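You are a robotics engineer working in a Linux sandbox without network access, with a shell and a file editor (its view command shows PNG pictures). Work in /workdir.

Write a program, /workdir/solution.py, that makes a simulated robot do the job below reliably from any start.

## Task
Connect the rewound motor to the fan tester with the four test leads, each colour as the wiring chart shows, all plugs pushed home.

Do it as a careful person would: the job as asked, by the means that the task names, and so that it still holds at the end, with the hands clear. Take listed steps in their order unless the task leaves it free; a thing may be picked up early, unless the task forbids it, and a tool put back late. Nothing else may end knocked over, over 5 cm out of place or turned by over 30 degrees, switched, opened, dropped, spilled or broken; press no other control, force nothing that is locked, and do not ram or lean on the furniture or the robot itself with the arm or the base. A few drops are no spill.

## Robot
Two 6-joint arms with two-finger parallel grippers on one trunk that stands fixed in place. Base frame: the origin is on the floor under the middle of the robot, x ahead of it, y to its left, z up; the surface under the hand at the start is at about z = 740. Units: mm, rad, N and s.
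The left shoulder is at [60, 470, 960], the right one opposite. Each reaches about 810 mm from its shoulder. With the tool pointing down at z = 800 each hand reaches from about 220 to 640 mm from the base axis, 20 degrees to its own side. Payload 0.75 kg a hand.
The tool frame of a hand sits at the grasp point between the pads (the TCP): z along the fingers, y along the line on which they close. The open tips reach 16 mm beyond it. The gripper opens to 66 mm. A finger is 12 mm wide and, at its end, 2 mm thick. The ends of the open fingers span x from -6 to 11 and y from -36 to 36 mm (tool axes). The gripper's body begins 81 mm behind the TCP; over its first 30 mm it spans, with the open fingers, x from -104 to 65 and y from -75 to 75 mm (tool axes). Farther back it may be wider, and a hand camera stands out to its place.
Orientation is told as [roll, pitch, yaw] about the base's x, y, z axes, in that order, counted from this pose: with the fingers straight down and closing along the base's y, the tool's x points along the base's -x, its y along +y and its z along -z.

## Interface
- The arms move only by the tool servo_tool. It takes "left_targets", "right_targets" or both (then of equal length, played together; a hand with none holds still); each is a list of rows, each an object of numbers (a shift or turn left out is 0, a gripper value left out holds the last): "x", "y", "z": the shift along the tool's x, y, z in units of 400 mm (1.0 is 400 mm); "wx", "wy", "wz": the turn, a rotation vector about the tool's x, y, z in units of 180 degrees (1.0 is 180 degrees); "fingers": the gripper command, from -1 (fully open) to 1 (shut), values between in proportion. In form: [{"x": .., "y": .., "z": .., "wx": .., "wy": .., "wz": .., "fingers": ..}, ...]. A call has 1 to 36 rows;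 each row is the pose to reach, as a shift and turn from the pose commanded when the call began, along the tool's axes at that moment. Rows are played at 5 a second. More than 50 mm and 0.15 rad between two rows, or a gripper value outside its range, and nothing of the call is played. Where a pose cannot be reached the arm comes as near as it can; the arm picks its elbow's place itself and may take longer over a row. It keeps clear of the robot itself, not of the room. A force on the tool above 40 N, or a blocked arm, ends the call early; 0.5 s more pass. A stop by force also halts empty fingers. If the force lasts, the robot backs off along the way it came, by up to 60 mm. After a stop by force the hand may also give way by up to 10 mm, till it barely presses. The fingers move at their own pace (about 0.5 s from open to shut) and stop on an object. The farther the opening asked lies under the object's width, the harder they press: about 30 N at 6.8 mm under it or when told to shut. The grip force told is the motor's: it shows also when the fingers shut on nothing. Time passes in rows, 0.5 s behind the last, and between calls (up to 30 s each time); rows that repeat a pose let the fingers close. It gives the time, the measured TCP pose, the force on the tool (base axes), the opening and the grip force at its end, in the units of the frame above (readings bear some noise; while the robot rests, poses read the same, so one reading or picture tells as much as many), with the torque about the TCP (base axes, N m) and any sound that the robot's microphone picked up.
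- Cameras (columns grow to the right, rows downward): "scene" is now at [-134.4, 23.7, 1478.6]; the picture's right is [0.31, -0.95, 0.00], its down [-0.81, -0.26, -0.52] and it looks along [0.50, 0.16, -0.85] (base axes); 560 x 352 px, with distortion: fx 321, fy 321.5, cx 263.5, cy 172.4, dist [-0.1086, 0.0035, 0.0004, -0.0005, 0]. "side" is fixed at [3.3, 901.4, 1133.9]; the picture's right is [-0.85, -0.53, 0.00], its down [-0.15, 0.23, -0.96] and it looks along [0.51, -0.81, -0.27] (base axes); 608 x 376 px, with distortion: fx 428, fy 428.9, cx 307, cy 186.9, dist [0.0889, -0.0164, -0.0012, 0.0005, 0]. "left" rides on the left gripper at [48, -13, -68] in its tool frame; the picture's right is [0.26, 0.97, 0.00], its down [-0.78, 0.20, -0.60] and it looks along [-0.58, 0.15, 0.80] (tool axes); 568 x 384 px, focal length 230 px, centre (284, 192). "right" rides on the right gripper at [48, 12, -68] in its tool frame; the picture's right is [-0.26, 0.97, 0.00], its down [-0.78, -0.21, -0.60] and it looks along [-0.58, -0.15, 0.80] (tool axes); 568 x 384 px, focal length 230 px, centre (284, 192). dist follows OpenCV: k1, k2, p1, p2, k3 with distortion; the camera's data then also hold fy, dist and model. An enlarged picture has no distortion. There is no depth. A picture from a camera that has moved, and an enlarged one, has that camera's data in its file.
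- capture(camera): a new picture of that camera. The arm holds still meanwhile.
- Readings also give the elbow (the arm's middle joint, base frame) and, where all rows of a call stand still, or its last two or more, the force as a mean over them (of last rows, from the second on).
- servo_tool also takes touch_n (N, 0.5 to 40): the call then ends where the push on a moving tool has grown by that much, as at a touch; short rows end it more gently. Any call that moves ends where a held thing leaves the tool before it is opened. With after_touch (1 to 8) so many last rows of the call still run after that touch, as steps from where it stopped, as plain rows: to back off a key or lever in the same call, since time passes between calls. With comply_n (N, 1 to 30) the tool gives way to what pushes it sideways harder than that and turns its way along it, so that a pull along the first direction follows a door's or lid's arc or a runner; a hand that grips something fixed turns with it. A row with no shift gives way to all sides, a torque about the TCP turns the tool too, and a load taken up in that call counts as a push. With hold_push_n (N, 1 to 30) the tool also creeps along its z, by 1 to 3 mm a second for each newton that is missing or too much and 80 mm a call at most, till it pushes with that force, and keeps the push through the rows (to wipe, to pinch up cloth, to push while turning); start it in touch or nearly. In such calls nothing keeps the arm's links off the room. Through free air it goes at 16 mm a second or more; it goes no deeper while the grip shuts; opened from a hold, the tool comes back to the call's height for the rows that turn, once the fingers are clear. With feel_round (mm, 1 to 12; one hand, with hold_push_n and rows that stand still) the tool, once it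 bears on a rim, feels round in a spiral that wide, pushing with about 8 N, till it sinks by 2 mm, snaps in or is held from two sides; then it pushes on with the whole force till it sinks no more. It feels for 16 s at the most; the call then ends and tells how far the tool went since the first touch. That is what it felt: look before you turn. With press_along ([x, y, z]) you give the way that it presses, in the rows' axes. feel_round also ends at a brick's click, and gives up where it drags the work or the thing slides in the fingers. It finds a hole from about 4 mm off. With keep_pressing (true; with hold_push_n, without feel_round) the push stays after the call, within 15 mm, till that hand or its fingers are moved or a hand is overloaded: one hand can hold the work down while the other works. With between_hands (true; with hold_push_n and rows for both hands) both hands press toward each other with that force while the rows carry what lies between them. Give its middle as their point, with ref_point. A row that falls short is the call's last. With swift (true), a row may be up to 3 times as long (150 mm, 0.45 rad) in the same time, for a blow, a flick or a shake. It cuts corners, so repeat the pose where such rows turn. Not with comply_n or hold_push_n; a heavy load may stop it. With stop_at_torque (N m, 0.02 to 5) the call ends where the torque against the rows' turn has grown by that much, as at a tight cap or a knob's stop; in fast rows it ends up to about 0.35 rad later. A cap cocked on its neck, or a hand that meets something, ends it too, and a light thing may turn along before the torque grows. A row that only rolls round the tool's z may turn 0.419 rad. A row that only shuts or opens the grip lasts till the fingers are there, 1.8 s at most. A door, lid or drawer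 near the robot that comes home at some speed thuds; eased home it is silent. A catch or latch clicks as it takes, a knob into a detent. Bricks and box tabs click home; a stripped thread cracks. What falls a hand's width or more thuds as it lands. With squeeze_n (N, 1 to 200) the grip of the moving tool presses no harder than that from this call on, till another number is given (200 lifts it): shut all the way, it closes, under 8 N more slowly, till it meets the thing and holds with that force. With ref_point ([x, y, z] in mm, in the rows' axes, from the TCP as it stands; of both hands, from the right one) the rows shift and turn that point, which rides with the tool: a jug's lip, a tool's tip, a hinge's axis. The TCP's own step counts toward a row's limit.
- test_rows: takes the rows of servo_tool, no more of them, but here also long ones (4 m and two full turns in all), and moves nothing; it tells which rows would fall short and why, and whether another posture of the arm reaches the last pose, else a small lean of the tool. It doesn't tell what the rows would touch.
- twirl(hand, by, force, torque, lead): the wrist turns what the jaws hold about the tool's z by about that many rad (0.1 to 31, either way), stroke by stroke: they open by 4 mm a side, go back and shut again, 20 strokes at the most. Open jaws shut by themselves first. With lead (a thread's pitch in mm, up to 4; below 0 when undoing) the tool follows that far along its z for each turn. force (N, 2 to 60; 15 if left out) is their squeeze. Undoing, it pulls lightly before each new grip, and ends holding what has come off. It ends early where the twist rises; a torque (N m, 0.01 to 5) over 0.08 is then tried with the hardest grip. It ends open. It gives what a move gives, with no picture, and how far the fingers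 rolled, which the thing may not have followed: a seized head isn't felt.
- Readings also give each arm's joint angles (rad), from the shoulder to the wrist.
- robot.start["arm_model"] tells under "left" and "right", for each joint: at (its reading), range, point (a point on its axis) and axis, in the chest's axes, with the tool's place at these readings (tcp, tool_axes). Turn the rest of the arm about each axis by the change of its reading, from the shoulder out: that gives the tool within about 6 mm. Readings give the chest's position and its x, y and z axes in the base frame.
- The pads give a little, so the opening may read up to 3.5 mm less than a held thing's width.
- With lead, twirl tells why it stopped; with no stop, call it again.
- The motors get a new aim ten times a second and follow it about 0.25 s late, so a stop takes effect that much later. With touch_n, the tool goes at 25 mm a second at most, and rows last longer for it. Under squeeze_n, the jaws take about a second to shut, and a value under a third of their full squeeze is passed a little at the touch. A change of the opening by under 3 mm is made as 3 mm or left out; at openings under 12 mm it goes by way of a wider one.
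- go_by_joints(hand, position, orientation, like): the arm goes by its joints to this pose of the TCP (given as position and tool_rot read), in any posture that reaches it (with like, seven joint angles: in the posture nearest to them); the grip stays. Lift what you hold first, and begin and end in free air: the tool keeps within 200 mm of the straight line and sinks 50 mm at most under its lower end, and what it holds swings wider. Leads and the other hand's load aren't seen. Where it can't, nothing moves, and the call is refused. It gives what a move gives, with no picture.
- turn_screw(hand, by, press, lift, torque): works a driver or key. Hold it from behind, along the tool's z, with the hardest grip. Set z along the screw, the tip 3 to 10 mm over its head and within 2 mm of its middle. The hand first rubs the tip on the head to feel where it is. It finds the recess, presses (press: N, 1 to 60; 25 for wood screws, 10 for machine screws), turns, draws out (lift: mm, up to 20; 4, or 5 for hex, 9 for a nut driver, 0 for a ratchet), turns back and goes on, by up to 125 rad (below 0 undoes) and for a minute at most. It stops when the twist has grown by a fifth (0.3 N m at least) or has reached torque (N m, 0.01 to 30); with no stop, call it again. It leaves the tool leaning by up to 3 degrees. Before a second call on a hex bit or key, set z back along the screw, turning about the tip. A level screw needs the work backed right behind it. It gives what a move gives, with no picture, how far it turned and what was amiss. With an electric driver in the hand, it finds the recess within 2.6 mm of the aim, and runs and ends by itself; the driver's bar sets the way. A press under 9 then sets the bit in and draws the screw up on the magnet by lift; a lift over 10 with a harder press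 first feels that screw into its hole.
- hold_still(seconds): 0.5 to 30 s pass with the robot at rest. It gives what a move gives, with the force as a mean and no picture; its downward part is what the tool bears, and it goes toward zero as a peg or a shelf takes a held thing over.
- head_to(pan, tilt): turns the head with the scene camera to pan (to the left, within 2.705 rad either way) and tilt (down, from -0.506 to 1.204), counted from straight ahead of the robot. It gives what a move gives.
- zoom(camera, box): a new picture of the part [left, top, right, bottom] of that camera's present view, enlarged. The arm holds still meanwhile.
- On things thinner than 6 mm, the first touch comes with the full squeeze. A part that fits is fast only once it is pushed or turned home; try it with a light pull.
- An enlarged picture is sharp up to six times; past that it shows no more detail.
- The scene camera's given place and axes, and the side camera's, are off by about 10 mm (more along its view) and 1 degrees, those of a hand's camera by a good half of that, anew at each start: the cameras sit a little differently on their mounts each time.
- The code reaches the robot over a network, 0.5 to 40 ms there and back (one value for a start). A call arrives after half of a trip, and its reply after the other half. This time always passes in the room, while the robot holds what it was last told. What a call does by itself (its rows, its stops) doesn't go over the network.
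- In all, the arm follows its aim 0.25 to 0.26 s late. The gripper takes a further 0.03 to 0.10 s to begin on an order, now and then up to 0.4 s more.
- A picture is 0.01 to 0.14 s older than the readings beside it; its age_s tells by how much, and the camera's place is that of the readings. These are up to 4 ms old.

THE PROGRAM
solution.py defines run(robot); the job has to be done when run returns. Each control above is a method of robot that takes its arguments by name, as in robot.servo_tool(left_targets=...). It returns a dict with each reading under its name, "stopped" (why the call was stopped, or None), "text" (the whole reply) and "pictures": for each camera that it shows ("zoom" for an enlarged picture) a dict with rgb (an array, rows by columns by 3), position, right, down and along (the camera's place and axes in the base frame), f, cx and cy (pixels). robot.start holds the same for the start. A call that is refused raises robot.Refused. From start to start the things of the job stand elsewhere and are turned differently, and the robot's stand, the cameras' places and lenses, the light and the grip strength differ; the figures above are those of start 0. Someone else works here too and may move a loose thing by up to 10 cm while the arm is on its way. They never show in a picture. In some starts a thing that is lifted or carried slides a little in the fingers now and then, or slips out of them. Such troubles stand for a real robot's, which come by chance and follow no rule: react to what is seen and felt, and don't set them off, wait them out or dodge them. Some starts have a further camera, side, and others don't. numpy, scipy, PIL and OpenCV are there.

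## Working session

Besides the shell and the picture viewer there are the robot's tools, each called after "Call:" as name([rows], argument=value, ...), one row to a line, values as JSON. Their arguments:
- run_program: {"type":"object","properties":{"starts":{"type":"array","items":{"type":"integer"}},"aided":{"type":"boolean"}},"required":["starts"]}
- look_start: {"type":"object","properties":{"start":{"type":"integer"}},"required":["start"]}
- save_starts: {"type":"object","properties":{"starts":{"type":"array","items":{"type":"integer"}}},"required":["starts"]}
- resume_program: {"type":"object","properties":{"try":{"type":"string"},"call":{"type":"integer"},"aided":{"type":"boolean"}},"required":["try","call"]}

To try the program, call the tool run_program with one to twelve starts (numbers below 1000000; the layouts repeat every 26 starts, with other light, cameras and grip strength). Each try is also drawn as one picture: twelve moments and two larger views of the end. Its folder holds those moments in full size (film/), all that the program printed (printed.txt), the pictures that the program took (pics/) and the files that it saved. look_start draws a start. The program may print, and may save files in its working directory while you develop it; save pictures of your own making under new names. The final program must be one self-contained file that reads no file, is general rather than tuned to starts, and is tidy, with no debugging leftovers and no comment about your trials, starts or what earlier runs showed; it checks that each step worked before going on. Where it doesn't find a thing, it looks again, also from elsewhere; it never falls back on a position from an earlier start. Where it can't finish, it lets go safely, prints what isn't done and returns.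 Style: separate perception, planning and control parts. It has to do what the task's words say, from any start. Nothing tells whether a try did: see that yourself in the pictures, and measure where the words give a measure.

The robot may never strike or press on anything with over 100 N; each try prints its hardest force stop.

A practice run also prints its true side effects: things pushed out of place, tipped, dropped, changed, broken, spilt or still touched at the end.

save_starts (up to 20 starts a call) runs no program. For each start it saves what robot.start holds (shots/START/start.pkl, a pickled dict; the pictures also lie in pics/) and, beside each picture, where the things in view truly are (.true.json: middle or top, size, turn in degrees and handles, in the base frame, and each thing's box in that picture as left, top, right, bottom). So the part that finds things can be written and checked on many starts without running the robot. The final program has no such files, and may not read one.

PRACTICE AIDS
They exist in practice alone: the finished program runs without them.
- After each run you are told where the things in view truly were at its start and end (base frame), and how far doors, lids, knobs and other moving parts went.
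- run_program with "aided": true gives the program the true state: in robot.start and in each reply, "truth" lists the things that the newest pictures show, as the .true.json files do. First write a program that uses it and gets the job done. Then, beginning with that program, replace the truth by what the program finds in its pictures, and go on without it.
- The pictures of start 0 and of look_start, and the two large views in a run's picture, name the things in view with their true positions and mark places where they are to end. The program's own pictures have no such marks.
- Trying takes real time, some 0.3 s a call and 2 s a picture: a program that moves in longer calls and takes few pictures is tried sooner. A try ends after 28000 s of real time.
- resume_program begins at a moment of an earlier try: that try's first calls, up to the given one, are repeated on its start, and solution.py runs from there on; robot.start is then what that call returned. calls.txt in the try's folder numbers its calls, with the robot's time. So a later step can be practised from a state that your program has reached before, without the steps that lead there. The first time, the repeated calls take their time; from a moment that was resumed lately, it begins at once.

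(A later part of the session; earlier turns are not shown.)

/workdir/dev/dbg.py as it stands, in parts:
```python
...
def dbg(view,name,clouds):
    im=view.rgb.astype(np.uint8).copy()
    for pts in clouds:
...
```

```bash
            if bars:
                self.sockets = {name: match_words(chart_words(view, bars, end), self.panels[name].words)
                                for end, name in enumerate(("motor", "tester"))}
                log("chart", self.sockets)  #DBG
                if all(self.sockets.values()):
                    return
        raise Setback("the wiring chart could not be read")

    def track_panel(self, panel):
        """Look with the head whether an instrument has moved. Tells if it was seen."""
        self.head.aim(*HEAD_AIMS[0])
        view = self.head.look(panel.pose @ grid((0,), (-200, 200), (-125, 140)))
        likeness, face = match_face(view, panel, panel.pose, (115, 125))
        log("track", panel.name, likeness, fmt(panel.pose.step_to(stood_on_bench(view, face))))  #DBG
        if likeness > 0.6:
            face = stood_on_bench(view, face)
            hide_standing_plugs(view, face, panel.plugs)
            moved = panel.pose.step_to(face)
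            if np.linalg.norm(moved[:3]) > 4 or abs(moved[5]) > 2 * DEG:
                panel.pose = fit_upright(view, face)
        return likeness > 0.6

    def find_lying_plugs(self, colour):
        """The poses of this colour's plugs on the bench, from the first camera that sees any."""
        for camera in self.cameras():
            tiles = [grid((190, 620), (y - 270, y + 270), (PLUG_Z,)) for y in (320, -130)]
            found = []
            for view in map(camera.look, tiles if camera is self.head else [None]):
                for box in self.boxes[1:]:
                    view.hide(box.corners, 0)
                found += find_plugs(view, colour, BENCH_MIDDLE, BENCH_EXTENT)
            log("lying", colour, [(s, p.position[:2], p.heading / DEG) for s, p in best_apart(found, 0.8)])  #DBG
            found = best_apart(found, 1.03 if colour == "black" else 0.9)
            if found:
                return [plug for _, plug in found]
        raise Setback(f"no loose {colour} plug was found")

    # ---- connecting

    def open_panels(self, colour):
        return [panel for panel in self.panels.values() if colour not in panel.plugs.values()]

    def connect_lead(self, colour):
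        for _ in range(8):
            if not self.open_panels(colour):
                return
            try:
                self.connect_plug(colour)
            except Setback as setback:
                print(f"Setback: {setback}.")
                for arm in self.arms.values():  #DBG
                    arm.grip(26); arm.play([arm.pose @ Pose((0, 0, -70))])  #DBG
            for arm in self.arms.values():
                self.park(arm)

    def choose(self, colour):
        """The plug to take next, its panel and the grasp."""
        panels = self.open_panels(colour)
        plugs, options = self.find_lying_plugs(colour)[:len(panels)], []
        for plug, panel in itertools.product(plugs, panels):
            socket = self.sockets[panel.name][colour]
            cost, grasp = plan_connection(plug, panel.pose, socket, self.boxes)
            for other in panels:
                cost += 100 * ((panel.pose.position - other.pose.position) @ plug.axes[:, 0] < 0)
            for other in plugs:
                if other is not plug:
                    span = np.linalg.norm(facing(panel.pose, socket, 0, 15).position - other.position)
                    cost += 0.05 * max(span - LEAD_REACH, 0)
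            options.append((cost, (plug, panel, grasp)))
        cost, choice = cheapest(options)
        log("CHOICE", colour, choice[1].name, cost, choice[2] and (choice[2].side, choice[2].tilt / DEG, choice[2].roll / DEG, choice[2].skew / DEG))  #DBG
        if cost == np.inf:
            raise Setback(f"the {colour} plug is out of reach")
        return choice

    def connect_plug(self, colour):
        for panel in self.panels.values():
            self.track_panel(panel)
        plug, panel, grasp = self.choose(colour)
        arm, socket = self.arms[grasp.side], self.sockets[panel.name][colour]
        for other in self.arms.values():
            if other is not arm:
                self.park(other)
        self.travel(arm, grasp.standoff(plug), opening=grasp.opening)
        held = take_plug(arm, colour, grasp, plug)
        self.track_panel(panel)
        cost, roll = plan_insertion(arm.side, held, panel.pose, socket, self.boxes)
        log("insertion", cost, roll / DEG)  #DBG
        if cost == np.inf:
            raise Setback(f"the {colour} plug can't be brought to its socket as it is held")
        self.travel(arm, lookout(panel.pose, socket, roll) @ held.inverse, stride=25.0)
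        Insertion(arm, colour, held, panel, socket, roll).run()


def run(robot):
    Job(robot).run()
E
cat > dbg.py <<'E'

np.set_printoptions(precision=1,suppress=True,linewidth=250)
LOG=[]
def _f(x):
    if isinstance(x,(float,np.floating)): return f"{x:.2f}"
    if isinstance(x,(list,tuple)): return "("+" ".join(_f(y) for y in x)+")"
    return str(x)
def log(*a):
    with open('log.txt','a') as f: f.write(" ".join(_f(x) for x in a)+"\n")
def fmt(s): return f"{s[:3]}{s[3:]/DEG}"
N=[0]
def dbg(view,name,clouds):
    im=view.rgb.astype(np.uint8).copy()
    for pts in clouds:
        for p in np.clip(view.project(pts),-999,9999): cv2.circle(im,(int(round(p[0]*16)),int(round(p[1]*16))),8,(0,255,0),-1,shift=4)
    N[0]+=1; cv2.imwrite(f"d{N[0]:03d}_{name}.jpg",im[:,:,::-1],[cv2.IMWRITE_JPEG_QUALITY,92]); log(f"      d{N[0]:03d}_{name}") if name in('plug','near','high') else None
def plugpts(view,pose): return [pose@convex_outline(view,pose,c,2.0)[0] for c in (PLUG_BODY,PLUG_PIN,PLUG_SLEEVE)]
def ringpts(pose): return [pose@(circle(r,n)+(0,y,0)) for y in SOCKET_Y for r,n in ((RING_RADIUS,24),(HOLE_RADIUS,8))]
_print=print
def print(*a): _print(*a); log("PRINT",*a)
E
cat build.sh; ./build.sh dbg.py; python -c "
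import sys; sys.path.insert(0,'/workdir'); import solution"; sed -i 's/P\[n\]=Panel(n,p,None)/P[n]=Panel(n,p,None,None)/' t4.py; cat > t6.py <<'E'
import sys; sys.path.insert(0,'/workdir')
from t4 import *
from solution import *
for s in range(20):
    P,L=layout(s); t0=time.time(); o=[]
    for c in COLOURS:
        for n,k in zip(('motor','tester'),W[c]):
            pl=[p for p in L[c] if (p.position[1]>100)==(n=='motor')]
            if n not in P or not pl: o.append('?'); continue
            B=obstacles(P.values())
            cost,g=plan_connection(pl[0],P[n].pose,k,B)
            if cost==np.inf: o.append(f'NONE{c[:3]}{pl[0].position[:2]}h{pl[0].heading/DEG:.0f}'); continue
            ic,roll=plan_insertion(g.side,g.held,P[n].pose,k,B)
            legs=[(PARKING[g.side],g.standoff(pl[0])),(g.tool(pl[0],70),lookout(P[n].pose,k,roll)@g.held.inverse),(facing(P[n].pose,k,roll,-14)@g.held.inverse@Pose((0,0,-70)),PARKING[g.side])]
            rs=[plan_route(g.side,a,b,B) for a,b in legs]
            P[n].plugs[k]=c
            o.append(f'{g.side[0]}{cost:.1f}'+(f'[t{g.tilt/DEG:.0f} r{g.roll/DEG:.0f} s{g.skew/DEG:.0f} i{roll/DEG:.0f}]' if cost>4 else '')+'/'+','.join(f'{min(clearance(g.side,p,B) for p in r):.0f}' for r in rs))
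    print(s,*o,f'{time.time()-t0:.0f}s')
E
python t6.py
```

```text
#!/bin/bash
# build.sh [extra files...]: sol.py is the program alone; solution.py has the extras appended
cd /workdir/dev; cat src/[a-z]_*.py > sol.py; cat sol.py "$@" > ../solution.pyTraceback (most recent call last):
  File "/workdir/dev/t6.py", line 11, in <module>
    cost,g=plan_connection(pl[0],P[n].pose,k,B)
           ~~~~~~~~~~~~~~~^^^^^^^^^^^^^^^^^^^^^
  File "/workdir/solution.py", line 840, in plan_connection
    cost += plan_insertion(side, Grasp(side, tilt).held, face, socket, boxes)[0]
            ~~~~~~~~~~~~~~^^^^^^^^^^^^^^^^^^^^^^^^^^^^^^^^^^^^^^^^^^^^^^^^^^^
  File "/workdir/solution.py", line 818, in plan_insertion
    plugs = [facing(face, socket, roll, gap) for gap in (-PIN_LENGTH - 2, 15)] + [lookout(face, socket, roll)]
             ~~~~~~^^^^^^^^^^^^^^^^^^^^^^^^^
  File "/workdir/solution.py", line 460, in facing
    return face @ Pose((-PIN_TIP - gap, SOCKET_Y[socket], above), turn("x", roll))
           ~~~~~^~~~~~~~~~~~~~~~~~~~~~~~~~~~~~~~~~~~~~~~~~~~~~~~~~~~~~~~~~~~~~~~~~
  File "/workdir/dev/sol.py", line 74, in __matmul__
    return np.asarray(other, float) @ self.axes.T + self.position
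           ~~~~~~~~~~^^^^^^^^^^^^^^
TypeError: float() argument must be a string or a real number, not 'Pose'
```

```bash
cd /workdir/dev; cat > build.sh <<'E'
#!/bin/bash
# build.sh [extra files...]: development build with logging; final.sh makes the clean program
cd /workdir/dev; cat src/[a-z]_*.py dbg.py > sol.py; cat sol.py "$@" > ../solution.py
E
cat > final.sh <<'E'
#!/bin/bash
cd /workdir/dev; cat src/[a-z]_*.py | grep -v '#DBG' > ../solution.py
E
chmod +x final.sh; ./build.sh; sed -i '/from solution import/d' t6.py; python t6.py
```

```text
0 l2.1/150,91,50 l2.6/112,71,46 l6.0[t15 r-20 s-15 i0]/81,42,47 l9.6[t25 r30 s0 i0]/50,50,46 l2.1/83,47,50 l6.1[t25 r25 s0 i-10]/59,32,46 l2.1/107,78,50 r3.0/100,71,46 8s
1 l2.1/121,74,58 r2.6/72,62,46 l3.1/46,38,60 r2.7/26,38,46 l4.7[t20 r0 s0 i-20]/91,45,52 r2.7/63,67,45 l2.2/93,70,49 r2.4/45,45,46 8s
2 l2.1/113,78,50 l2.5/87,71,46 l7.0[t20 r-10 s-30 i0]/91,53,50 r5.7[t25 r25 s15 i10]/74,40,45 l2.7/96,64,50 r2.4/107,67,46 l2.1/130,90,50 r2.4/83,71,46 7s
3 l2.1/80,53,50 r10.4[t30 r25 s15 i20]/66,40,49 l5.6[t20 r-25 s-15 i0]/91,48,47 r3.3/62,32,45 l2.1/116,55,60 r2.5/108,71,45 l2.1/133,91,50 r2.4/81,58,46 7s
4 ? l9.6[t25 r30 s-15 i0]/70,66,46 ? r20.9[t35 r30 s30 i30]/84,30,53 ? l2.8/122,71,46 ? r3.8/85,67,46 2s
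5 l2.3/128,92,50 r2.4/105,71,46 l2.1/91,66,50 r3.7/57,34,46 l2.1/134,73,49 r2.9/86,71,46 l2.1/96,68,50 r2.4/59,43,46 6s
6 ? l7.0[t25 r25 s15 i-10]/65,38,46 ? r12.3[t20 r30 s30 i5]/81,38,40 ? r2.5/74,71,46 ? r3.8/66,32,40 3s
7 l3.5/84,46,58 r2.4/70,54,46 l2.8/91,54,60 r3.1/55,31,46 l2.1/109,65,60 r4.6[t20 r-25 s0 i0]/52,30,40 l2.1/66,49,49 r2.4/63,42,45 9s
8 l2.1/126,89,48 r5.4[t30 r-5 s0 i15]/69,63,50 l3.5/76,22,60 r3.3/46,35,46 l2.9/99,68,56 r3.7/78,61,45 l2.1/78,49,50 r4.8[t25 r15 s15 i0]/50,45,46 10s
9 l2.2/107,90,46 r2.5/80,58,46 l3.4/82,44,60 r6.4[t20 r20 s15 i0]/49,17,40 l4.1[t20 r25 s0 i0]/76,33,60 r4.2[t25 r-15 s-15 i0]/79,52,46 l2.1/118,86,50 r2.5/89,68,46 8s
10 l2.1/128,89,50 r5.0[t30 r0 s0 i15]/113,72,49 l5.1[t20 r-15 s-15 i0]/86,47,47 r9.7[t25 r30 s30 i10]/88,42,46 l2.4/116,67,56 r2.6/111,71,46 l2.4/106,63,50 r2.5/67,57,46 7s
11 l2.1/128,91,50 r5.5[t30 r0 s0 i15]/98,72,49 l6.1[t15 r-20 s-15 i0]/90,47,47 r2.9/61,31,46 l2.1/101,66,50 r2.7/95,65,46 l2.1/98,71,50 r2.4/91,71,46 7s
12 l2.1/106,77,60 r2.4/62,44,46 l5.0[t20 r-20 s-15 i0]/72,38,60 r16.7[t20 r25 s30 i0]/62,27,40 l4.2[t20 r0 s0 i-25]/105,41,50 r2.4/92,71,46 l2.1/83,56,58 r4.0/52,38,46 8s
13 l2.1/119,91,50 r3.9/51,21,45 l4.6[t20 r-20 s-15 i0]/79,52,50 r6.6[t25 r25 s15 i5]/55,36,46 l2.1/144,82,50 r2.4/90,71,46 l2.1/96,70,50 r2.5/67,47,46 7s
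14 l2.1/123,91,50 r3.5/61,52,46 l2.5/90,48,50 r2.6/93,71,46 l2.1/102,67,50 r2.7/102,71,46 l2.1/113,87,50 r2.5/70,46,46 6s
15 l2.2/104,70,50 r2.7/85,64,46 l2.3/104,65,50 r7.8[t25 r25 s15 i0]/52,30,46 l2.1/145,68,50 r2.8/75,71,46 l2.1/114,82,50 r2.5/62,27,46 8s
16 l2.1/121,91,50 r7.9[t30 r20 s15 i20]/88,45,49 l2.3/94,54,50 r3.1/104,71,46 l2.7/99,68,50 r3.7/97,63,46 l9.8[t15 r-40 s0 i0]/92,44,47 r2.5/26,28,46 9s
17 ? l3.0/97,71,46 ? r8.8[t30 r30 s15 i15]/58,32,46 ? r2.7/125,71,46 ? r2.5/75,63,46 2s
18 l2.1/105,78,50 r2.6/104,71,46 l7.5[t15 r-25 s-15 i0]/76,19,46 r6.4[t25 r25 s15 i0]/81,37,46 l2.3/106,48,58 r2.5/104,71,46 l2.7/97,62,50 r2.4/72,62,46 7s
19 l2.1/132,87,50 l5.8[t25 r20 s0 i0]/69,71,46 l3.5/81,48,50 r7.0[t30 r15 s0 i20]/77,51,47 l3.2/130,54,45 l4.6[t30 r0 s0 i-15]/122,72,49 l2.1/89,61,50 r4.8[t25 r15 s15 i10]/120,71,46 6s
```

Call:
run_program(starts=[1], aided=true)

```text
start 1: the program ran to its end; ended at 1203 s after 854 calls; force stops 0; side effects: none; picture: runs/017_start1/film.png
truly, at the start (base frame, mm): yellow test lead middle [335.0, 129.0, 743.0]; yellow test plug middle [382.0, 397.0, 746.0], turned 25.0 degrees; yellow test plug middle [280.0, -137.0, 746.0], turned 39.0 degrees; black test lead middle [325.0, 114.0, 745.0]; black test plug middle [323.0, 373.0, 746.0], turned -144.0 degrees; black test plug middle [320.0, -143.0, 746.0], turned -46.0 degrees; red test lead middle [371.0, 0.0, 743.0]; red test plug middle [379.0, 272.0, 746.0], turned -163.0 degrees; red test plug middle [379.0, -270.0, 746.0], turned -1.0 degrees; blue test lead middle [433.0, -51.0, 743.0]; blue test plug middle [399.0, 207.0, 746.0], turned -144.0 degrees; blue test plug middle [469.0, -308.0, 746.0], turned -10.0 degrees; fan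 tester middle [533.0, -48.0, 815.0], turned -91.0 degrees; rewound motor middle [558.0, 204.0, 805.0], turned -75.0 degrees; cabin fan rotor middle [337.0, -424.0, 754.0], turned -50.0 degrees
truly, at the end (base frame, mm): yellow test lead middle [352.0, 60.0, 760.0]; yellow test plug middle [492.0, 116.0, 788.0], turned -75.0 degrees; yellow test plug middle [450.0, -69.0, 788.0], turned 102.0 degrees; black test lead middle [369.0, 55.0, 767.0]; black test plug middle [468.0, 205.0, 788.0], turned 97.0 degrees; black test plug middle [350.0, -175.0, 746.0], turned -3.0 degrees; red test lead middle [379.0, 37.0, 759.0]; red test plug middle [455.0, 249.0, 788.0], turned 67.0 degrees; red test plug middle [453.0, -115.0, 788.0], turned 96.0 degrees; blue test lead middle [356.0, 18.0, 759.0]; blue test plug middle [480.0, 160.0, 788.0], turned -81.0 degrees; blue test plug middle [451.0, -23.0, 788.0], turned -131.0 degrees; knurled thumb screw middle [338.0, -572.0, 757.0], turned -90.0 degrees; knurled thumb screw middle [292.0, -572.0, 757.0], turned -90.0 degrees; cabin fan rotor middle [337.0, -424.0, 754.0], turned -50.0 degrees; cabin fan rear guard middle [520.0, -510.0, 762.0], turned -78.0 degrees
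Setback: the black plug is not where it was seen.
Setback: the black plug is not where it was seen.
Setback: the black plug is not where it was seen.
Setback: the black plug is not where it was seen.
Setback: the black plug is not where it was seen.
Setback: the black plug is not where it was seen.
Setback: the black plug is not where it was seen.
Setback: the fingers did not close on the blue plug alone.
Setback: the fingers did not get astride the yellow plug.
Setback: the fingers did not get astride the yellow plug.
Setback: the fingers did not get astride the yellow plug.
Setback: the fingers did not get astride the yellow plug.
Setback: the fingers did not get astride the yellow plug.
```

```bash
cd /workdir/runs/017_start1; wc log.txt; head -150 log.txt | cut -c1-190
```

```text
  721  6184 34139 log.txt
calibrate left 0.91
calibrate right 0.87
panel motor 0.97 [476.9 168.  788.5] 14.73
panel tester 0.99 [457.9 -58.  788.5] -1.24
chart {'motor': {'black': 1, 'blue': 2, 'yellow': 3, 'red': 0}, 'tester': {'black': 0, 'blue': 1, 'yellow': 2, 'red': 3}}
track motor 0.99 [0. 0. 0.][0. 0. 0.]
track tester 0.99 [ 0. -0.  0.][ 0.  0. -0.]
lying black ((1.26 [318.5 350. ] 84.00) (1.21 [ 316.5 -151.5] -88.50))
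CHOICE black motor 2.10 (left 20.00 0.00 0.00)
sight ((1.21 [-2.5 23.5  0. ] 5.00))
refit [316.4 375.4 742. ] [89.8  0.4  0.3] 1.00 164
      d001_plug
refit [318.7 375.8 743.1] [90.4  2.1 -0.5] 0.99 168
      d002_plug
refit [319.  377.2 742.9] [90.4  2.6 -0.8] 0.91 140
      d003_plug
   stopped: stopped in row 5 (left hand): the force on the tool changed by as much as was asked; the commanded pose now lies on the row's line, as far along as the tool got
refit [319.2 378.9 743.6] [90.1  1.6 -1. ] 0.68 90
      d004_plug
astride -0.40 1.12 2.04 [ 0.8 -0.7  2.4]
width 11.90 [ 3.2 -3.3  5.5]
held [-3.   0.2  2.2][-0.   0.8 -0. ] abs [-2.6  0.2  0.2][-0.   0.8 -0. ] 1.00 61
track motor 0.99 [0. 0. 0.][0. 0. 0.]
insertion 3.23 0.00
      d006_high
lookout 0.93 [14.  16.6 -0.8][-0.8  2.1  1.4] 1.00 208
twist [0. 0. 0.][-0.2 -2.1  1.6]
held [ 0.1 -0.  -0.4][ 0.  -0.6 -0. ] abs [-2.5  0.1 -0.2][-0.   0.2 -0. ] 0.90 57
      d008_near
measure [-0.8  0.4 -1.9][ 0.1 -0.2  0.2] 0.95 162
  tip [-12.9  -1.8   1.9]
  edge [-8.5  2.8 -2.8] [-0.3  0.3  0.2]
  edge [-5.3  0.8 -0.8] [-0.3 -0.2 -0.1]
  edge [-4.6  0.2  0.9] [0.4 0.2 0.1]
  edge [-5.  -0.2 -0.4] [-0.2 -0.2 -0.1]
held [-0.1 -0.1  0.2][0. 0. 0.] abs [-2.6  0.1 -0. ][ 0.   0.2 -0. ] 0.94 60
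      d011_near
measure [ 0.2 -0.1  0.7][-0.1 -0.2  0.1] 0.97 161
  tip [-5.3  0.2 -0.8]
entered? [ 5.3 -0.3 -1.9] [-10.3  10.5   4.1]
held [-0. -0.  0.][0. 0. 0.] abs [-2.6  0.   0. ][0.  0.2 0. ] 0.94 59
      d014_near
measure [-0.  -0.  -0.4][-0.1 -0.1 -0.1] 0.97 155
  tip [ 5.1 -0.  -1.5]
  press 2 [ 6.1 -0.5 -1.6] [-11.2   8.5   5.5]
  press 4 [ 8.7 -0.4 -1.5] [-9.   4.4  2.8]
  press 6 [ 9.3 -0.2 -1.6] [-14.6   9.1   6.3]
  press 8 [10.4 -0.3 -2. ] [-14.7   6.3   7.5]
  press 10 [10.9 -0.3 -2. ] [-17.9   7.2   8.2]
  press 12 [11.4 -0.3 -2. ] [-21.1   8.7   8.5]
  press 14 [12.4 -0.3 -2.2] [-21.    4.6   8.4]
  press 16 [13.4 -0.3 -2. ] [-20.    1.7   9.7]
  press 18 [13.8 -0.2 -2.1] [-23.7   3.1  11.2]
  press 20 [14.  -0.2 -2.3] [-29.3   7.1  12.2]
   stopped: stopped in row 1 (left hand): the arm was blocked; the commanded pose is now the measured one
  press 22 [13.6 -0.7 -1.8] [-0.4 -0.4  5. ]
  press 2 [13.6 -0.7 -1.8] [-3.1 -1.3  4.8]
  press 4 [13.6 -0.6 -1.8] [-5. -1.  5.]
  press 6 [13.7 -0.5 -1.9] [-9.   1.   5.7]
  press 8 [13.9 -0.6 -2. ] [-9.4 -2.3 11. ]
  press 10 [14.  -0.4 -2. ] [-13.8   0.8   7.8]
  press 12 [14.  -0.5 -2. ] [-16.    0.2  10.8]
  press 14 [14.1 -0.4 -2.2] [-20.9   4.4  12.9]
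  press 16 [14.2 -0.5 -2.2] [-23.    2.4  14.9]
  press 18 [14.3 -0.5 -2.3] [-25.6   3.5  17.6]
  press 20 [14.7 -0.5 -2.3] [-26.    1.   18.4]
   stopped: stopped in row 1 (left hand): the arm was blocked; the commanded pose is now the measured one
  press 22 [14.1 -0.7 -1.7] [-0.8  0.   6.2]
held [-0.1 -0.  -0.1][ 0.  -0.3  0. ] abs [-2.8  0.  -0.1][ 0.  -0.   0.1] 0.83 55
      d017_near
measure [ 0.4 -0.  -0.1][-0.  -0.2  0. ] 0.97 188
  tip [13.9 -0.4 -1.4]
RESULT black motor snap 0 tip [13.9 -0.4 -1.4]
opened [13.6 -0.9 -1.7] [ 1.6 -2.6 -0.2]
track motor 0.99 [0. 0. 0.][ 0.  0. -0.]
track tester 0.99 [ 0. -0.  0.][ 0.  0. -0.]
lying black ((1.21 [ 316.5 -152. ] -88.50))
CHOICE black tester 2.47 (right 25.00 0.00 0.00)
sight ()
PRINT Setback: the black plug is not where it was seen.
track motor 0.99 [0. 0. 0.][0. 0. 0.]
track tester 0.99 [ 0. -0.  0.][ 0.  0. -0.]
lying black ((1.22 [ 316.5 -152. ] -88.50))
CHOICE black tester 2.47 (right 25.00 0.00 0.00)
sight ()
PRINT Setback: the black plug is not where it was seen.
track motor 0.99 [0. 0. 0.][0. 0. 0.]
track tester 0.99 [ 0. -0.  0.][ 0.  0. -0.]
lying black ((1.23 [ 316.  -151.5] -88.50))
CHOICE black tester 2.47 (right 25.00 0.00 0.00)
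sight ()
PRINT Setback: the black plug is not where it was seen.
track motor 0.99 [0. 0. 0.][0. 0. 0.]
track tester 0.99 [ 0. -0.  0.][ 0.  0. -0.]
lying black ((1.22 [ 316.5 -152. ] -88.50))
CHOICE black tester 2.47 (right 25.00 0.00 0.00)
sight ()
PRINT Setback: the black plug is not where it was seen.
track motor 0.99 [0. 0. 0.][0. 0. 0.]
track tester 0.99 [ 0. -0.  0.][ 0.  0. -0.]
lying black ((1.23 [ 316.5 -151.5] -88.50))
CHOICE black tester 2.47 (right 25.00 0.00 0.00)
sight ()
PRINT Setback: the black plug is not where it was seen.
track motor 0.99 [0. 0. 0.][0. 0. 0.]
track tester 0.99 [ 0. -0.  0.][ 0.  0. -0.]
lying black ((1.23 [ 316.  -151.5] -88.50))
CHOICE black tester 2.47 (right 25.00 0.00 0.00)
sight ()
PRINT Setback: the black plug is not where it was seen.
track motor 0.99 [0. 0. 0.][0. 0. 0.]
track tester 0.99 [ 0. -0.  0.][ 0.  0. -0.]
lying black ((1.22 [ 316.5 -152. ] -88.50))
CHOICE black tester 2.47 (right 25.00 0.00 0.00)
sight ()
PRINT Setback: the black plug is not where it was seen.
track motor 0.99 [0. 0. 0.][0. 0. 0.]
track tester 0.99 [ 0. -0.  0.][ 0.  0. -0.]
lying blue ((1.28 [ 461.  -313.5] -76.50) (1.22 [393.5 188. ] 98.50))
CHOICE blue tester 2.67 (right 25.00 10.00 0.00)
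sight ((1.15 [-3.5 12.   0. ] -5.00))
refit [ 458.9 -304.3  737. ] [-82.6  -2.1   1.7] 1.00 187
      d019_plug
refit [ 461.2 -307.8  739.8] [-82.9  -0.7   2.4] 1.00 162
      d020_plug
refit [ 462.  -309.9  740.9] [-83.   -0.8   2.5] 1.00 141
      d021_plug
   stopped: stopped in row 6 (right hand): the force on the tool changed by as much as was asked; the commanded pose now lies on the row's line, as far along as the tool go
refit [ 462.4 -311.   741.5] [-83.3  -0.7   2.7] 1.00 123
      d022_plug
astride -1.82 1.29 1.23 [1.  1.1 3.1]
width 11.90 [0.9 1.1 1.1]
held [ 0.9 -0.1 -1.2][ 0.   1.8 -0. ] abs [ 2.8 -0.1 -2.8][ 0.   6.8 -0. ] 0.98 52
track tester 0.99 [ 0. -0.  0.][ 0.  0. -0.]
insertion 1.10 0.00
      d024_high
lookout 0.76 [ 2.4 16.6 -5. ][2.2 2.9 0.9] 0.98 266
twist [0. 0. 0.][ 2.3 -3.  -0.3]
held [-0.8 -0.   0.5][ 0.   1.6 -0. ] abs [ 2.1 -0.1 -2.2][ 0.   8.4 -0. ] 1.00 53
      d026_near
measure [-0.4 -0.3  1.1][ 0.5 -0.1 -0.1] 0.98 134
  tip [-16.    2.1   1. ]
  edge [-5.2  0.4 -1.6] [-0.3 -0.1  0. ]
  edge [-4.2 -1.  -2.1] [-0.   0.1 -0. ]
  edge [-5.6 -0.5  0.1] [ 0.1  0.1 -0. ]
held [-0.2 -0.  -0.1][-0.   1.6  0. ] abs [ 1.8 -0.2 -2.3][0.  9.9 0. ] 1.00 54
      d029_near
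measure [ 0.8 -0.5 -0.2][-0.2 -0.1 -0.5] 0.94 135
  tip [-6.6  0.2 -0.4]
entered? [1.2 4.2 0.4] [-10.8 -12.5   3.5]
```

View /workdir/runs/017_start1/film.png

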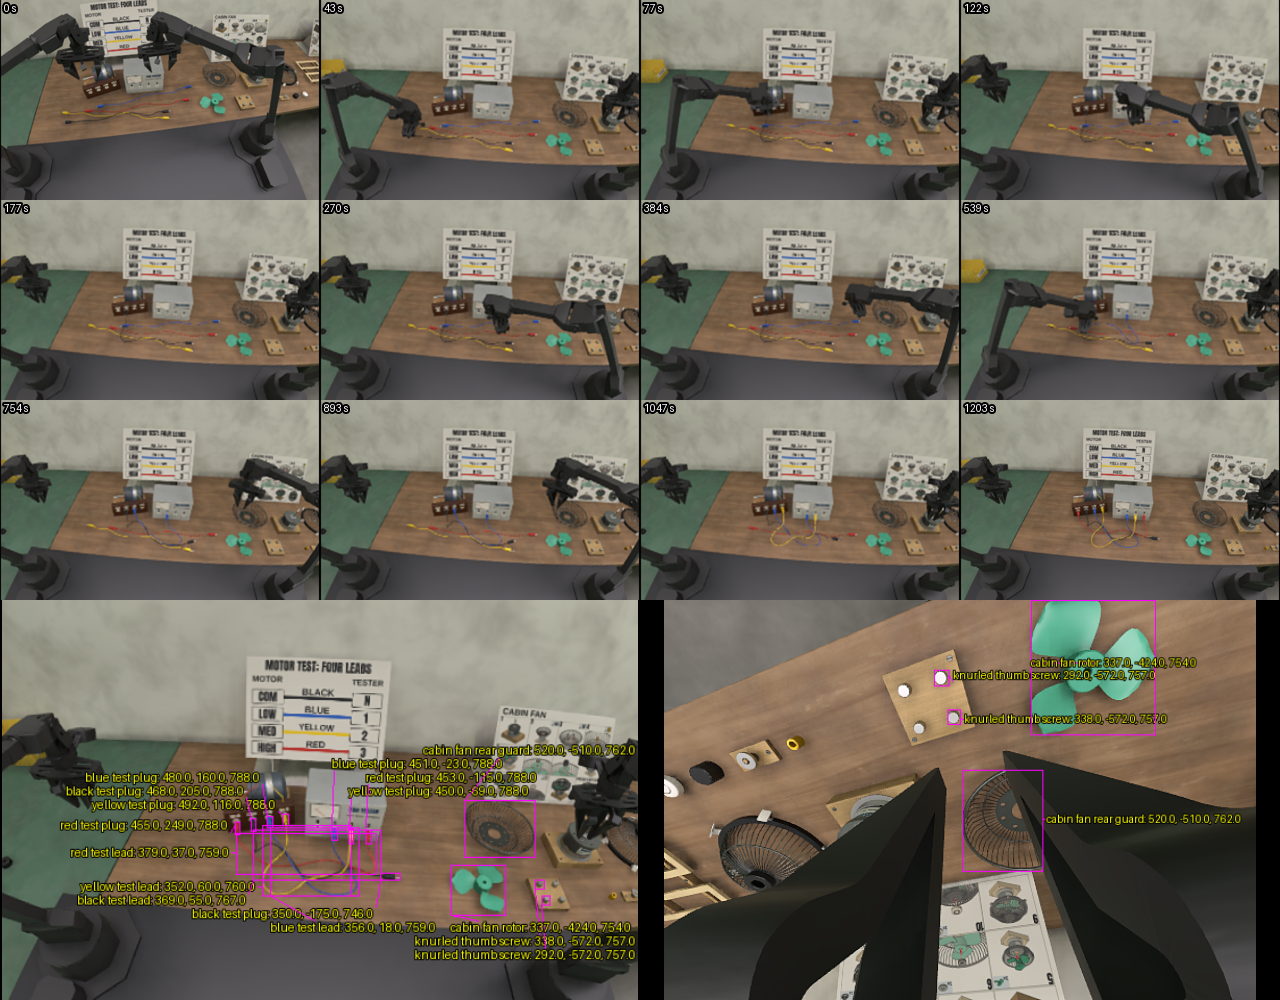

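```bash
cd /workdir/runs/017_start1; tail -n +150 log.txt | grep -v -E '^ +d[0-9]|^track|  edge|^held|^measure|stopped: stopped in row . \(.*the force on the tool changed' | cut -c1-120 | head -330; ls -la --time-style=full-iso d001* log.txt solution.py
```

```text
entered? [1.2 4.2 0.4] [-10.8 -12.5   3.5]
  tip [1.5 4.5 1. ]
MISSED, bias [-1.5  0.1  0.6] [0.  4.6 1.6]
  tip [-4.6  0.4 -1. ]
  tip [-4.8  0.6 -0.7]
entered? [ 3.9 -0.3 -0.9] [-10.2 -13.4   4.1]
  tip [ 4.3  0.1 -0.6]
  press 2 [ 4.7 -0.1 -0.4] [-8.3 -5.3  6.4]
  press 4 [ 5.7 -0.5 -0.6] [-10.   -6.6   5.4]
  press 6 [ 8.  -0.4 -0.5] [-13.1  -8.2   5. ]
  press 8 [ 9.2 -0.6 -0.8] [-17.5  -9.8   7.2]
  press 10 [ 9.6 -0.7 -0.9] [-16.7  -7.1   8.5]
  press 12 [10.1 -0.6 -0.9] [-18.8  -2.8   9.5]
  press 14 [10.4 -0.7 -1.2] [-24.1 -10.5   9.7]
  press 16 [11.  -0.9 -1.8] [-26.7  -9.1  10.7]
   stopped: stopped in row 1 (right hand): the arm was blocked; the commanded pose is now the measured one
  press 18 [10.1  0.1 -1.4] [-0.4 -0.   3.8]
  press 2 [10.2 -0.  -1.4] [-0.3  6.5  6. ]
  press 4 [10.2 -0.2 -1.5] [-5.7  1.6  6. ]
  press 6 [10.2 -0.4 -1.5] [-10.5  -3.8   7.2]
  press 8 [10.3 -0.3 -1.6] [-10.4  -0.    7.7]
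  press 10 [10.5 -0.6 -2. ] [-12.7   2.8   9.8]
  press 12 [10.6 -0.6 -2. ] [-14.    1.8  12.2]
  press 14 [10.6 -0.9 -2.2] [-24.4  -7.7  14.1]
  press 16 [10.9 -0.9 -2.3] [-19.6   3.7  15.5]
   stopped: stopped in row 1 (right hand): the arm was blocked; the commanded pose is now the measured one
  press 18 [10.   0.  -0.9] [-2.8 -1.7  0.9]
  tip [10.2  0.1 -0.2]
RESULT blue tester snap 0 tip [10.2  0.1 -0.2]
opened [10.1 -0.   0.3] [ 1.2  2.3 -0.4]
lying blue ((1.22 [379.5 186.5] 103.00))
CHOICE blue motor 2.79 (left 20.00 -5.00 0.00)
sight ((1.19 [-5.5 26.   0. ] 5.00))
refit [372.5 213.6 744.4] [108.3  -0.4   0.4] 0.28 45
refit [379.9 203.3 755.9] [103.   -2.4  -0.1] 0.44 79
refit [381.7 200.9 756.9] [102.7  -2.3   0.1] 0.43 67
refit [383.  199.7 755.6] [102.   -0.    0.4] 0.11 15
astride -0.97 -0.76 3.64 [ 1.4 -1.  -2.8]
width 0.00 [-0.4  1.4 -0.1]
PRINT Setback: the fingers did not close on the blue plug alone.
lying blue ((1.20 [386.5 187. ] 105.50))
CHOICE blue motor 3.69 (left 20.00 -10.00 -15.00)
sight ((1.16 [-2.5 27.5  0. ] -2.50))
refit [383.6 214.1 745.4] [107.2   1.1  -0.5] 0.90 147
refit [385.8 212.5 744.5] [107.6   1.4  -0.5] 0.89 157
refit [387.3 210.6 745.4] [107.8   1.5  -1.1] 0.89 142
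refit [388.4 210.8 746.2] [108.6   1.   -0.9] 0.90 130
astride 0.67 -0.02 7.04 [ 1.3 -0.5  0.9]
refit [391.7 213.3 746.1] [107.3   1.1  -0.9] 0.89 138
refit [392.8 215.2 746.2] [106.7   0.9  -0.9] 0.89 125
astride -0.45 0.84 5.43 [-1.1  2.8  0.2]
refit [394.4 217.4 745.8] [105.5   1.1  -0.7] 0.90 141
refit [395.5 217.1 746. ] [107.2   0.8  -1. ] 0.89 125
astride 2.44 0.22 0.50 [-3.5  4.7  1.3]
width 11.90 [-1.6  2.2  1.8]
insertion 2.93 0.00
lookout 0.95 [18.1 15.2  2.3][-0.1  0.2 -0.2] 0.99 142
twist [0. 0. 0.][-0.3 -2.3  1.4]
  tip [-13.9  -2.    1.9]
  tip [-5.4  0.7  0.1]
entered? [ 5.1 -0.8 -1.6] [-8.9 12.   4.2]
  tip [ 5.1 -0.1 -1.3]
  press 2 [ 6.8 -0.1 -1.4] [-8.9  9.4  1. ]
  press 4 [ 8.9 -0.3 -1.5] [-11.8   9.8   4. ]
  press 6 [ 9.7 -0.2 -1.8] [-10.2   4.7   3.6]
  press 8 [10.5 -0.  -1.9] [-15.1   8.2   6.4]
  press 10 [11.2 -0.2 -1.6] [-17.2   5.7   6.3]
  press 12 [12.3 -0.1 -1.8] [-16.9   3.8   7.5]
  press 14 [12.8 -0.  -1.8] [-18.6   2.6   6.2]
  press 16 [13.3 -0.2 -2. ] [-21.8   4.7   7.3]
   heard: snap
  press 18 [14.3  0.  -2. ] [-22.1   1.2   9. ]
  slack [13.7 -0.2 -1.6] [-11.3  12.1   7.6]
  tip [13.3 -0.1 -1. ]
RESULT blue motor snap 1 tip [13.3 -0.1 -1. ]
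opened [13.2 -0.2 -0.9] [ 0.1 -0.2  0.2]
lying yellow ((1.30 [376. 374.] 77.00) (1.30 [ 276. -145.] -98.00))
CHOICE yellow tester 3.05 (right 25.00 -10.00 0.00)
sight ((1.15 [-18.   8.   0.] -5.50))
refit [ 259.  -135.4  743.9] [-100.5   -3.5   -0.8] 0.79 143
refit [ 260.  -133.8  742.9] [-99.9  -0.    0. ] 0.03 6
refit [ 256.6 -133.9  743.5] [-102.     0.1   -0. ] 0.19 28
refit [ 256.9 -135.7  744.7] [-101.6   -0.3   -0.3] 0.25 34
astride 0.71 0.49 13.26 [-0.2  2.6  3.4]
refit [ 255.6 -135.9  745. ] [-102.2   -0.2   -0.4] 0.26 38
refit [ 257.4 -135.9  744.7] [-102.    -0.4   -0.3] 0.26 35
astride -0.75 -0.05 13.26 [0.9 2.8 2.7]
refit [ 255.3 -136.   745.1] [-101.6   -0.2   -0.4] 0.28 41
refit [ 257.2 -135.7  744.6] [-102.    -0.3   -0.3] 0.26 36
astride 0.31 0.15 13.49 [0.4 0.2 1.8]
PRINT Setback: the fingers did not get astride the yellow plug.
lying yellow ((1.30 [376. 374.] 77.00) (1.30 [ 277. -144.] -98.00))
CHOICE yellow tester 3.05 (right 25.00 -10.00 0.00)
sight ((1.20 [-18.   8.   0.] -5.00))
refit [ 259.4 -134.9  744.2] [-100.8   -3.1   -0.6] 0.97 174
refit [ 259.  -140.9  745.8] [-108.6    0.2   -0. ] 0.14 23
refit [ 256.1 -135.3  745.1] [-102.9   -0.3   -0.4] 0.24 36
refit [ 258.2 -135.8  745.1] [-102.5   -0.1   -0.4] 0.29 39
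astride -0.67 1.11 12.92 [1.8 2.8 4.7]
refit [ 256.6 -135.6  745.2] [-102.2   -0.1   -0.4] 0.30 44
refit [ 257.9 -135.8  745.1] [-102.3   -0.2   -0.4] 0.28 38
astride 0.84 0.39 12.91 [2.  2.9 1.7]
refit [ 256.4 -135.9  745.4] [-101.9   -0.1   -0.4] 0.30 44
refit [ 258.1 -135.7  745. ] [-102.3   -0.1   -0.4] 0.27 37
astride 0.38 0.75 13.08 [-0.7 -1.9  2.2]
PRINT Setback: the fingers did not get astride the yellow plug.
lying yellow ((1.30 [376. 374.] 74.50) (1.30 [ 277.5 -141.5] -100.50) (0.80 [291.5 -38. ] 69.50))
CHOICE yellow tester 3.10 (right 25.00 -10.00 0.00)
sight ((1.24 [-17.5   9.5   0. ] -3.00))
refit [ 260.7 -132.1  744.6] [-100.6   -2.9   -0.4] 0.96 171
refit [ 264.5 -133.   741. ] [-109.2    0.1    0.2] 0.22 39
refit [ 257.4 -132.7  745.6] [-102.4   -0.2   -0.4] 0.25 38
refit [ 258.5 -132.6  745.5] [-101.6   -0.3   -0.3] 0.25 34
astride 0.16 0.19 12.71 [1.1 2.9 1.1]
refit [ 256.9 -132.7  745.8] [-101.4   -0.3   -0.3] 0.27 39
refit [ 258.5 -132.9  745.7] [-101.8   -0.3   -0.4] 0.24 33
astride 1.51 0.05 13.55 [-3.8 -6.   0.8]
refit [ 256.7 -133.1  746.1] [-101.4   -0.3   -0.4] 0.28 41
refit [ 258.4 -132.9  745.8] [-101.8   -0.3   -0.4] 0.23 31
astride -0.67 2.10 12.68 [-0.8 -0.7  1.8]
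PRINT Setback: the fingers did not get astride the yellow plug.
lying yellow ((1.30 [376. 374.] 74.50) (1.30 [ 277.5 -142.5] -98.00))
CHOICE yellow tester 3.05 (right 25.00 -10.00 0.00)
sight ((1.20 [-17.  10.   0.] -5.50))
refit [ 260.6 -133.   744.2] [-100.4   -2.9   -0.5] 0.95 169
refit [ 264.  -133.1  741.3] [-108.7    0.2    0.1] 0.21 37
refit [ 257.5 -133.4  745.2] [-102.    -0.3   -0.4] 0.25 37
refit [ 258.8 -133.9  745.3] [-101.9   -0.2   -0.4] 0.25 34
astride -0.74 0.56 12.76 [1.4 4.2 3.4]
refit [ 257.  -133.6  745.4] [-101.5   -0.3   -0.4] 0.28 41
refit [ 258.5 -133.6  745.2] [-101.8   -0.3   -0.4] 0.24 33
astride 0.45 0.77 12.85 [0.7 1.8 2. ]
refit [ 257.  -133.6  745.4] [-101.9   -0.3   -0.4] 0.28 41
refit [ 258.4 -133.6  745.3] [-101.8   -0.3   -0.4] 0.24 33
astride -1.79 1.30 12.99 [-0.2 -0.9  2.5]
PRINT Setback: the fingers did not get astride the yellow plug.
lying yellow ((1.30 [376. 373.] 77.00) (1.30 [ 277.5 -142.5] -98.00))
CHOICE yellow tester 3.00 (right 25.00 -10.00 0.00)
sight ((1.15 [-16.  12.   0.] -8.00))
refit [ 260.9 -133.1  744.2] [-100.5   -3.3   -0.5] 0.96 175
refit [ 264.2 -133.5  741. ] [-109.4    0.1    0.2] 0.21 37
refit [ 257.7 -133.6  745.2] [-102.4   -0.3   -0.4] 0.23 34
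refit [ 258.5 -133.9  745.5] [-101.7   -0.3   -0.4] 0.24 32
astride -2.32 0.38 13.07 [-1.8 -1.   2.1]
refit [ 257.4 -133.6  745.3] [-101.4   -0.3   -0.3] 0.26 39
refit [ 258.6 -133.8  745.3] [-101.8   -0.3   -0.4] 0.25 34
astride 0.87 0.22 13.58 [-1.2 -1.5  0.5]
refit [ 257.3 -134.   745.6] [-101.7   -0.2   -0.5] 0.28 41
refit [ 258.7 -133.9  745.4] [-101.8   -0.3   -0.4] 0.24 33
astride 0.88 0.36 13.04 [-0.4 -0.4  2.9]
PRINT Setback: the fingers did not get astride the yellow plug.
lying yellow ((1.30 [376. 374.] 74.50) (1.30 [ 277.5 -142.5] -98.00))
CHOICE yellow tester 3.05 (right 25.00 -10.00 0.00)
sight ((1.21 [-17.5   6.    0. ] -3.00))
refit [ 260.9 -133.6  744. ] [-100.5   -3.2   -0.8] 0.97 174
refit [ 267.7 -131.6  744.2] [-102.4   -2.9    0.3] 0.65 117
refit [ 270.7 -132.4  743.9] [-101.8   -4.7   -0.8] 0.99 152
refit [ 273.  -133.   744.7] [-101.6   -3.    -1.4] 0.89 113
astride -0.72 -0.32 -0.10 [-2.8 -5.   0.9]
width 11.90 [-2.4 -3.8  4.8]
insertion 2.43 0.00
lookout 0.92 [ 9.7 11.9  2.1][ 0.3 -0.6 -0.4] 0.96 179
twist [0. 0. 0.][ 2.4 -2.4 -0.7]
  tip [-13.8   0.8   0.4]
  tip [-4.7 -1.  -0.2]
entered? [ 2.2  1.9 -1.9] [-11.1 -13.1   4. ]
  tip [ 2.7  1.4 -1.8]
MISSED, bias [-2.7  0.2  1.3] [ 0.   1.6 -0.4]
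  tip [-5.2  0.2 -0.1]
entered? [ 0.6  1.  -2.3] [-17.2 -16.9   9.6]
  tip [-0.4  1.  -1.2]
MISSED, bias [-2.3  0.2  1.1] [ 0.   1.  -1.4]
  tip [-4.9  0.   1.2]
  tip [-4.5 -0.8  0.2]
entered? [ 4.2  0.7 -0.9] [-12.9 -13.4   6.5]
  tip [ 4.1  0.2 -0.6]
  press 2 [ 6.8  0.3 -0.6] [-11.2  -9.1   6.8]
  press 4 [ 7.6  0.2 -0.8] [-14.  -11.3   7.3]
  press 6 [ 8.5  0.1 -0.8] [-13.2  -5.6   9.4]
  press 8 [ 9.1 -0.  -1.1] [-19.8 -11.1   9.8]
  press 10 [ 9.3 -0.1 -1.5] [-23.9 -12.5  11.9]
  press 12 [ 9.2 -0.1 -1.8] [-21.2  -5.8  12.8]
  press 14 [ 9.3 -0.4 -2. ] [-25.4  -8.9  12.8]
  press 16 [ 9.6 -0.4 -2.2] [-25.4  -3.8  14.1]
  press 18 [10.  -0.6 -2.7] [-33.6 -13.3  16.1]
   stopped: stopped in row 1 (right hand): the arm was blocked; the commanded pose is now the measured one
  press 20 [10.1  0.6 -2.2] [-2.1 -1.1  1.6]
  press 2 [10.1  0.3 -2.3] [-5.1 -2.3  3.1]
  press 4 [10.2  0.3 -2.4] [-2.3  4.4  4.7]
  press 6 [10.4  0.2 -2.4] [-3.7  5.5  6.2]
  press 8 [10.6  0.1 -2.5] [-7.7  6.4 11.2]
  press 10 [10.4 -0.3 -2.7] [-11.6   1.1   9.4]
  press 12 [10.4 -0.4 -2.8] [-19.   -5.7  10. ]
  press 14 [10.5 -0.5 -2.9] [-20.3  -2.3  13.4]
  press 16 [10.7 -0.6 -3. ] [-25.7  -5.4  16.3]
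  press 18 [10.9 -0.7 -3. ] [-25.8  -3.   17.2]
   stopped: stopped in row 1 (right hand): the arm was blocked; the commanded pose is now the measured one
  press 20 [10.2  0.3 -2.2] [-0.7  0.6  2.8]
  tip [ 8.5  0.4 -0. ]
RESULT yellow tester snap 0 tip [ 8.5  0.4 -0. ]
opened [ 8.8  0.3 -0. ] [-1.2 -0.7  0.7]
lying yellow ((1.30 [373.5 354. ] 77.00))
CHOICE yellow motor 4.80 (left 20.00 -5.00 0.00)
sight ((1.30 [ 2.5 33.5  0. ] 2.50))
refit [375.2 386.8 743. ] [78.5  0.9 -0.7] 1.00 161
refit [377.2 384.5 742.7] [78.9  0.7 -1. ] 1.00 174
refit [378.  383.6 744. ] [79.   1.2 -1.3] 1.00 156
refit [378.5 383.4 744.6] [79.1  1.4 -1.7] 1.00 138
astride -0.46 0.40 1.03 [ 3.1 -1.7  1.8]
width 11.90 [0.  0.3 2.1]
insertion 4.62 -25.00
lookout 0.82 [20.4 18.3  3.7][ 0.1 -0.8  1.5] 0.95 131
twist [0. 0. 0.][ 0.1 -0.9  2.4]
  tip [-14.1  -0.3  -4. ]
  tip [-5.1  0.4  0.3]
entered? [ 5.1 -1.5 -1.3] [-9.  10.   3.2]
  tip [ 6.6 -0.7 -1.4]
  press 2 [ 8.9 -1.  -1.2] [-7.9  6.8  3.9]
  press 4 [ 9.9 -1.1 -1.8] [-11.1   9.    5.9]
  press 6 [10.8 -0.8 -1.4] [-10.6   4.6   5.4]
  press 8 [11.2 -0.8 -1.5] [-13.1   6.5   7. ]
  press 10 [12.7 -0.9 -1.7] [-13.9   3.1   7.1]
   heard: snap
  press 12 [14.9 -0.7 -1.5] [-13.7   2.1   6.4]
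  slack [15.3 -1.  -1.2] [-9.5 11.6  4.8]
  tip [15.  -0.6 -1. ]
RESULT yellow motor snap 1 tip [15.  -0.6 -1. ]
opened [14.7 -1.3 -0.8] [0.  0.9 0.7]
lying red ((1.30 [ 373.5 -276. ] -86.50) (1.29 [372.5 252.5] 81.50))
CHOICE red tester 2.49 (right 25.00 5.00 0.00)
sight ((1.17 [-13.    9.5   0. ] -2.50))
refit [ 360.4 -270.8  739.5] [-88.9  -3.8   0.6] 1.00 179
refit [ 366.9 -271.4  740.6] [-89.6  -2.5   0.5] 0.99 169
refit [ 369.4 -272.   741.4] [-89.8  -3.1   0.1] 1.00 148
refit [ 371.  -271.9  742.4] [-89.9  -3.4   0.6] 1.00 124
astride -0.41 0.19 1.63 [-2.2 -0.9 -0.1]
width 11.90 [ 2.3  2.4 -0.3]
insertion 2.13 0.00
lookout 0.92 [ 9.5 11.7  1.2][ 0.3 -0.  -0. ] 0.92 134
twist [0. 0. 0.][ 2.7 -2.4 -0.9]
  tip [-14.    3.8   0.5]
  tip [-4.5 -0.5 -0.1]
entered? [ 5.5  0.1 -1.7] [-10.   -9.8   3.8]
  tip [ 6.  -0.  -1.5]
  press 2 [ 8.2 -0.  -1.5] [-7.9 -5.1  4.1]
  press 4 [ 9.2 -0.2 -1.7] [-9.3 -6.1  4.7]
  press 6 [ 9.7 -0.1 -1.6] [-11.4  -5.    6.1]
  press 8 [10.5 -0.2 -1.8] [-13.4  -4.5   6.5]
  press 10 [11.4 -0.5 -1.9] [-17.3  -6.3   7.7]
  press 12 [12.  -0.5 -2. ] [-14.9  -0.7   7.8]
  press 14 [13.8 -0.5 -1.8] [-17.6  -4.    7.1]
   heard: snap
  press 16 [14.9 -0.9 -1.8] [-18.3  -1.8   8.9]
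  slack [14.9  0.3 -1.6] [-7.6 -5.4  8.9]
  tip [14.7  0.1 -1.1]
RESULT red tester snap 1 tip [14.7  0.1 -1.1]
opened [18.2 -2.4 -1.4] [-3.1 -2.5  1.2]
lying red ((1.29 [373.5 252.5] 84.00))
CHOICE red motor 2.16 (left 20.00 -5.00 0.00)
sight ((1.30 [-1. 24.  0.] 2.50))
refit [372.6 278.2 743.4] [85.7  1.2  0.2] 1.00 162
refit [374.  277.4 743.7] [86.   1.  -0.6] 1.00 172
refit [374.9 277.7 743.6] [86.1  1.  -1. ] 1.00 156
refit [375.1 277.1 744.7] [86.2  1.6 -0.6] 1.00 143
astride 1.25 1.03 8.48 [-3.6  3.6 -0.9]
refit [375.  277.3 744.4] [86.2  2.2 -0.8] 1.00 156
refit [375.4 277.4 745.1] [86.   1.3 -0.9] 1.00 136
astride -0.22 1.58 1.20 [-1.8  1.5  1.9]
width 11.90 [-2.2  2.2  2. ]
insertion 2.57 0.00
lookout 0.91 [13.6 15.   2.8][ 0.8 -0.2  0.2] 0.89 17
twist [0. 0. 0.][ 1.  -0.7  2.3]
  tip [-17.5  -2.2   3.4]
  tip [-5.9  0.4 -1.7]
  tip [-6.2 -1.   1. ]
  tip [-4.7 -1.2  1.6]
entered? [ 6.7 -0.3 -1.6] [-8.2  7.5  3.6]
  tip [ 7.1 -0.2 -1.7]
  press 2 [ 8.5 -0.7 -1.8] [-8.   4.1  2.6]
  press 4 [ 8.9 -0.7 -1.8] [-9.   3.9  1.8]
  press 6 [ 9.4 -0.5 -1.9] [-8.5  3.8  1. ]
  press 8 [10.1 -0.5 -1.7] [-11.8   4.2   4. ]
  press 10 [11.2 -0.4 -2.1] [-14.4   1.    6.9]
  press 12 [11.3 -0.5 -2.1] [-17.9   2.7   8. ]
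  press 14 [11.6 -0.3 -2.2] [-20.9   3.7   9.6]
  press 16 [11.7 -0.2 -2.2] [-21.2   2.5  11.1]
  press 18 [11.8 -0.3 -2.3] [-23.7   2.6  10.3]
  press 20 [13.5 -0.4 -2.1] [-24.6  -0.    9.9]
  press 22 [13.8 -0.3 -2.2] [-29.5   2.5  13. ]
  press 24 [13.9 -0.4 -2.2] [-32.    4.2  14. ]
   stopped: stopped in row 1 (left hand): the arm was blocked; the commanded pose is now the measured one
  press 26 [13.5 -0.6 -1.7] [-1.6  1.1  3.5]
  press 2 [13.7 -0.6 -1.8] [-1.4 -1.5  5.2]
  press 4 [13.7 -0.5 -1.8] [-1.5 -2.9  6. ]
  press 6 [13.8 -0.5 -1.8] [-6.5 -0.1  6.4]
  press 8 [13.8 -0.5 -1.8] [-10.8   1.5   8.6]
  press 10 [13.9 -0.5 -1.9] [-12.7  -1.6   9.7]
  press 12 [14.1 -0.4 -1.8] [-14.1  -2.7  13.4]
  press 14 [14.1 -0.3 -1.9] [-20.3   2.1  12.6]
  press 16 [14.2 -0.5 -1.9] [-21.    1.   14.3]
  press 18 [14.7 -0.3 -1.9] [-26.8   3.   19.5]
  press 20 [14.7 -0.2 -2. ] [-27.1   0.5  20.2]
  press 22 [15.3 -0.4 -2.3] [-29.    0.9  21.7]
  press 24 [15.8 -0.5 -2.6] [-32.    2.4  21.2]
   stopped: stopped in row 1 (left hand): the arm was blocked; the commanded pose is now the measured one
  press 26 [16.2 -0.7 -2.6] [-0.2  0.5  1.9]
  tip [14.  -0.6 -1.6]
RESULT red motor snap 0 tip [14.  -0.6 -1.6]
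opened [13.9 -0.6 -2.3] [ 0.6 -1.1 -0.1]
-rw-r--r-- 1 agent agent 35648 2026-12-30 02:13:26.278306957 +0000 d001_plug.jpg
-rw-r--r-- 1 agent agent 34139 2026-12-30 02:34:02.463371224 +0000 log.txt
-rw-r--r-- 1 agent agent 67830 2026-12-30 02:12:54.933750085 +0000 solution.py
```

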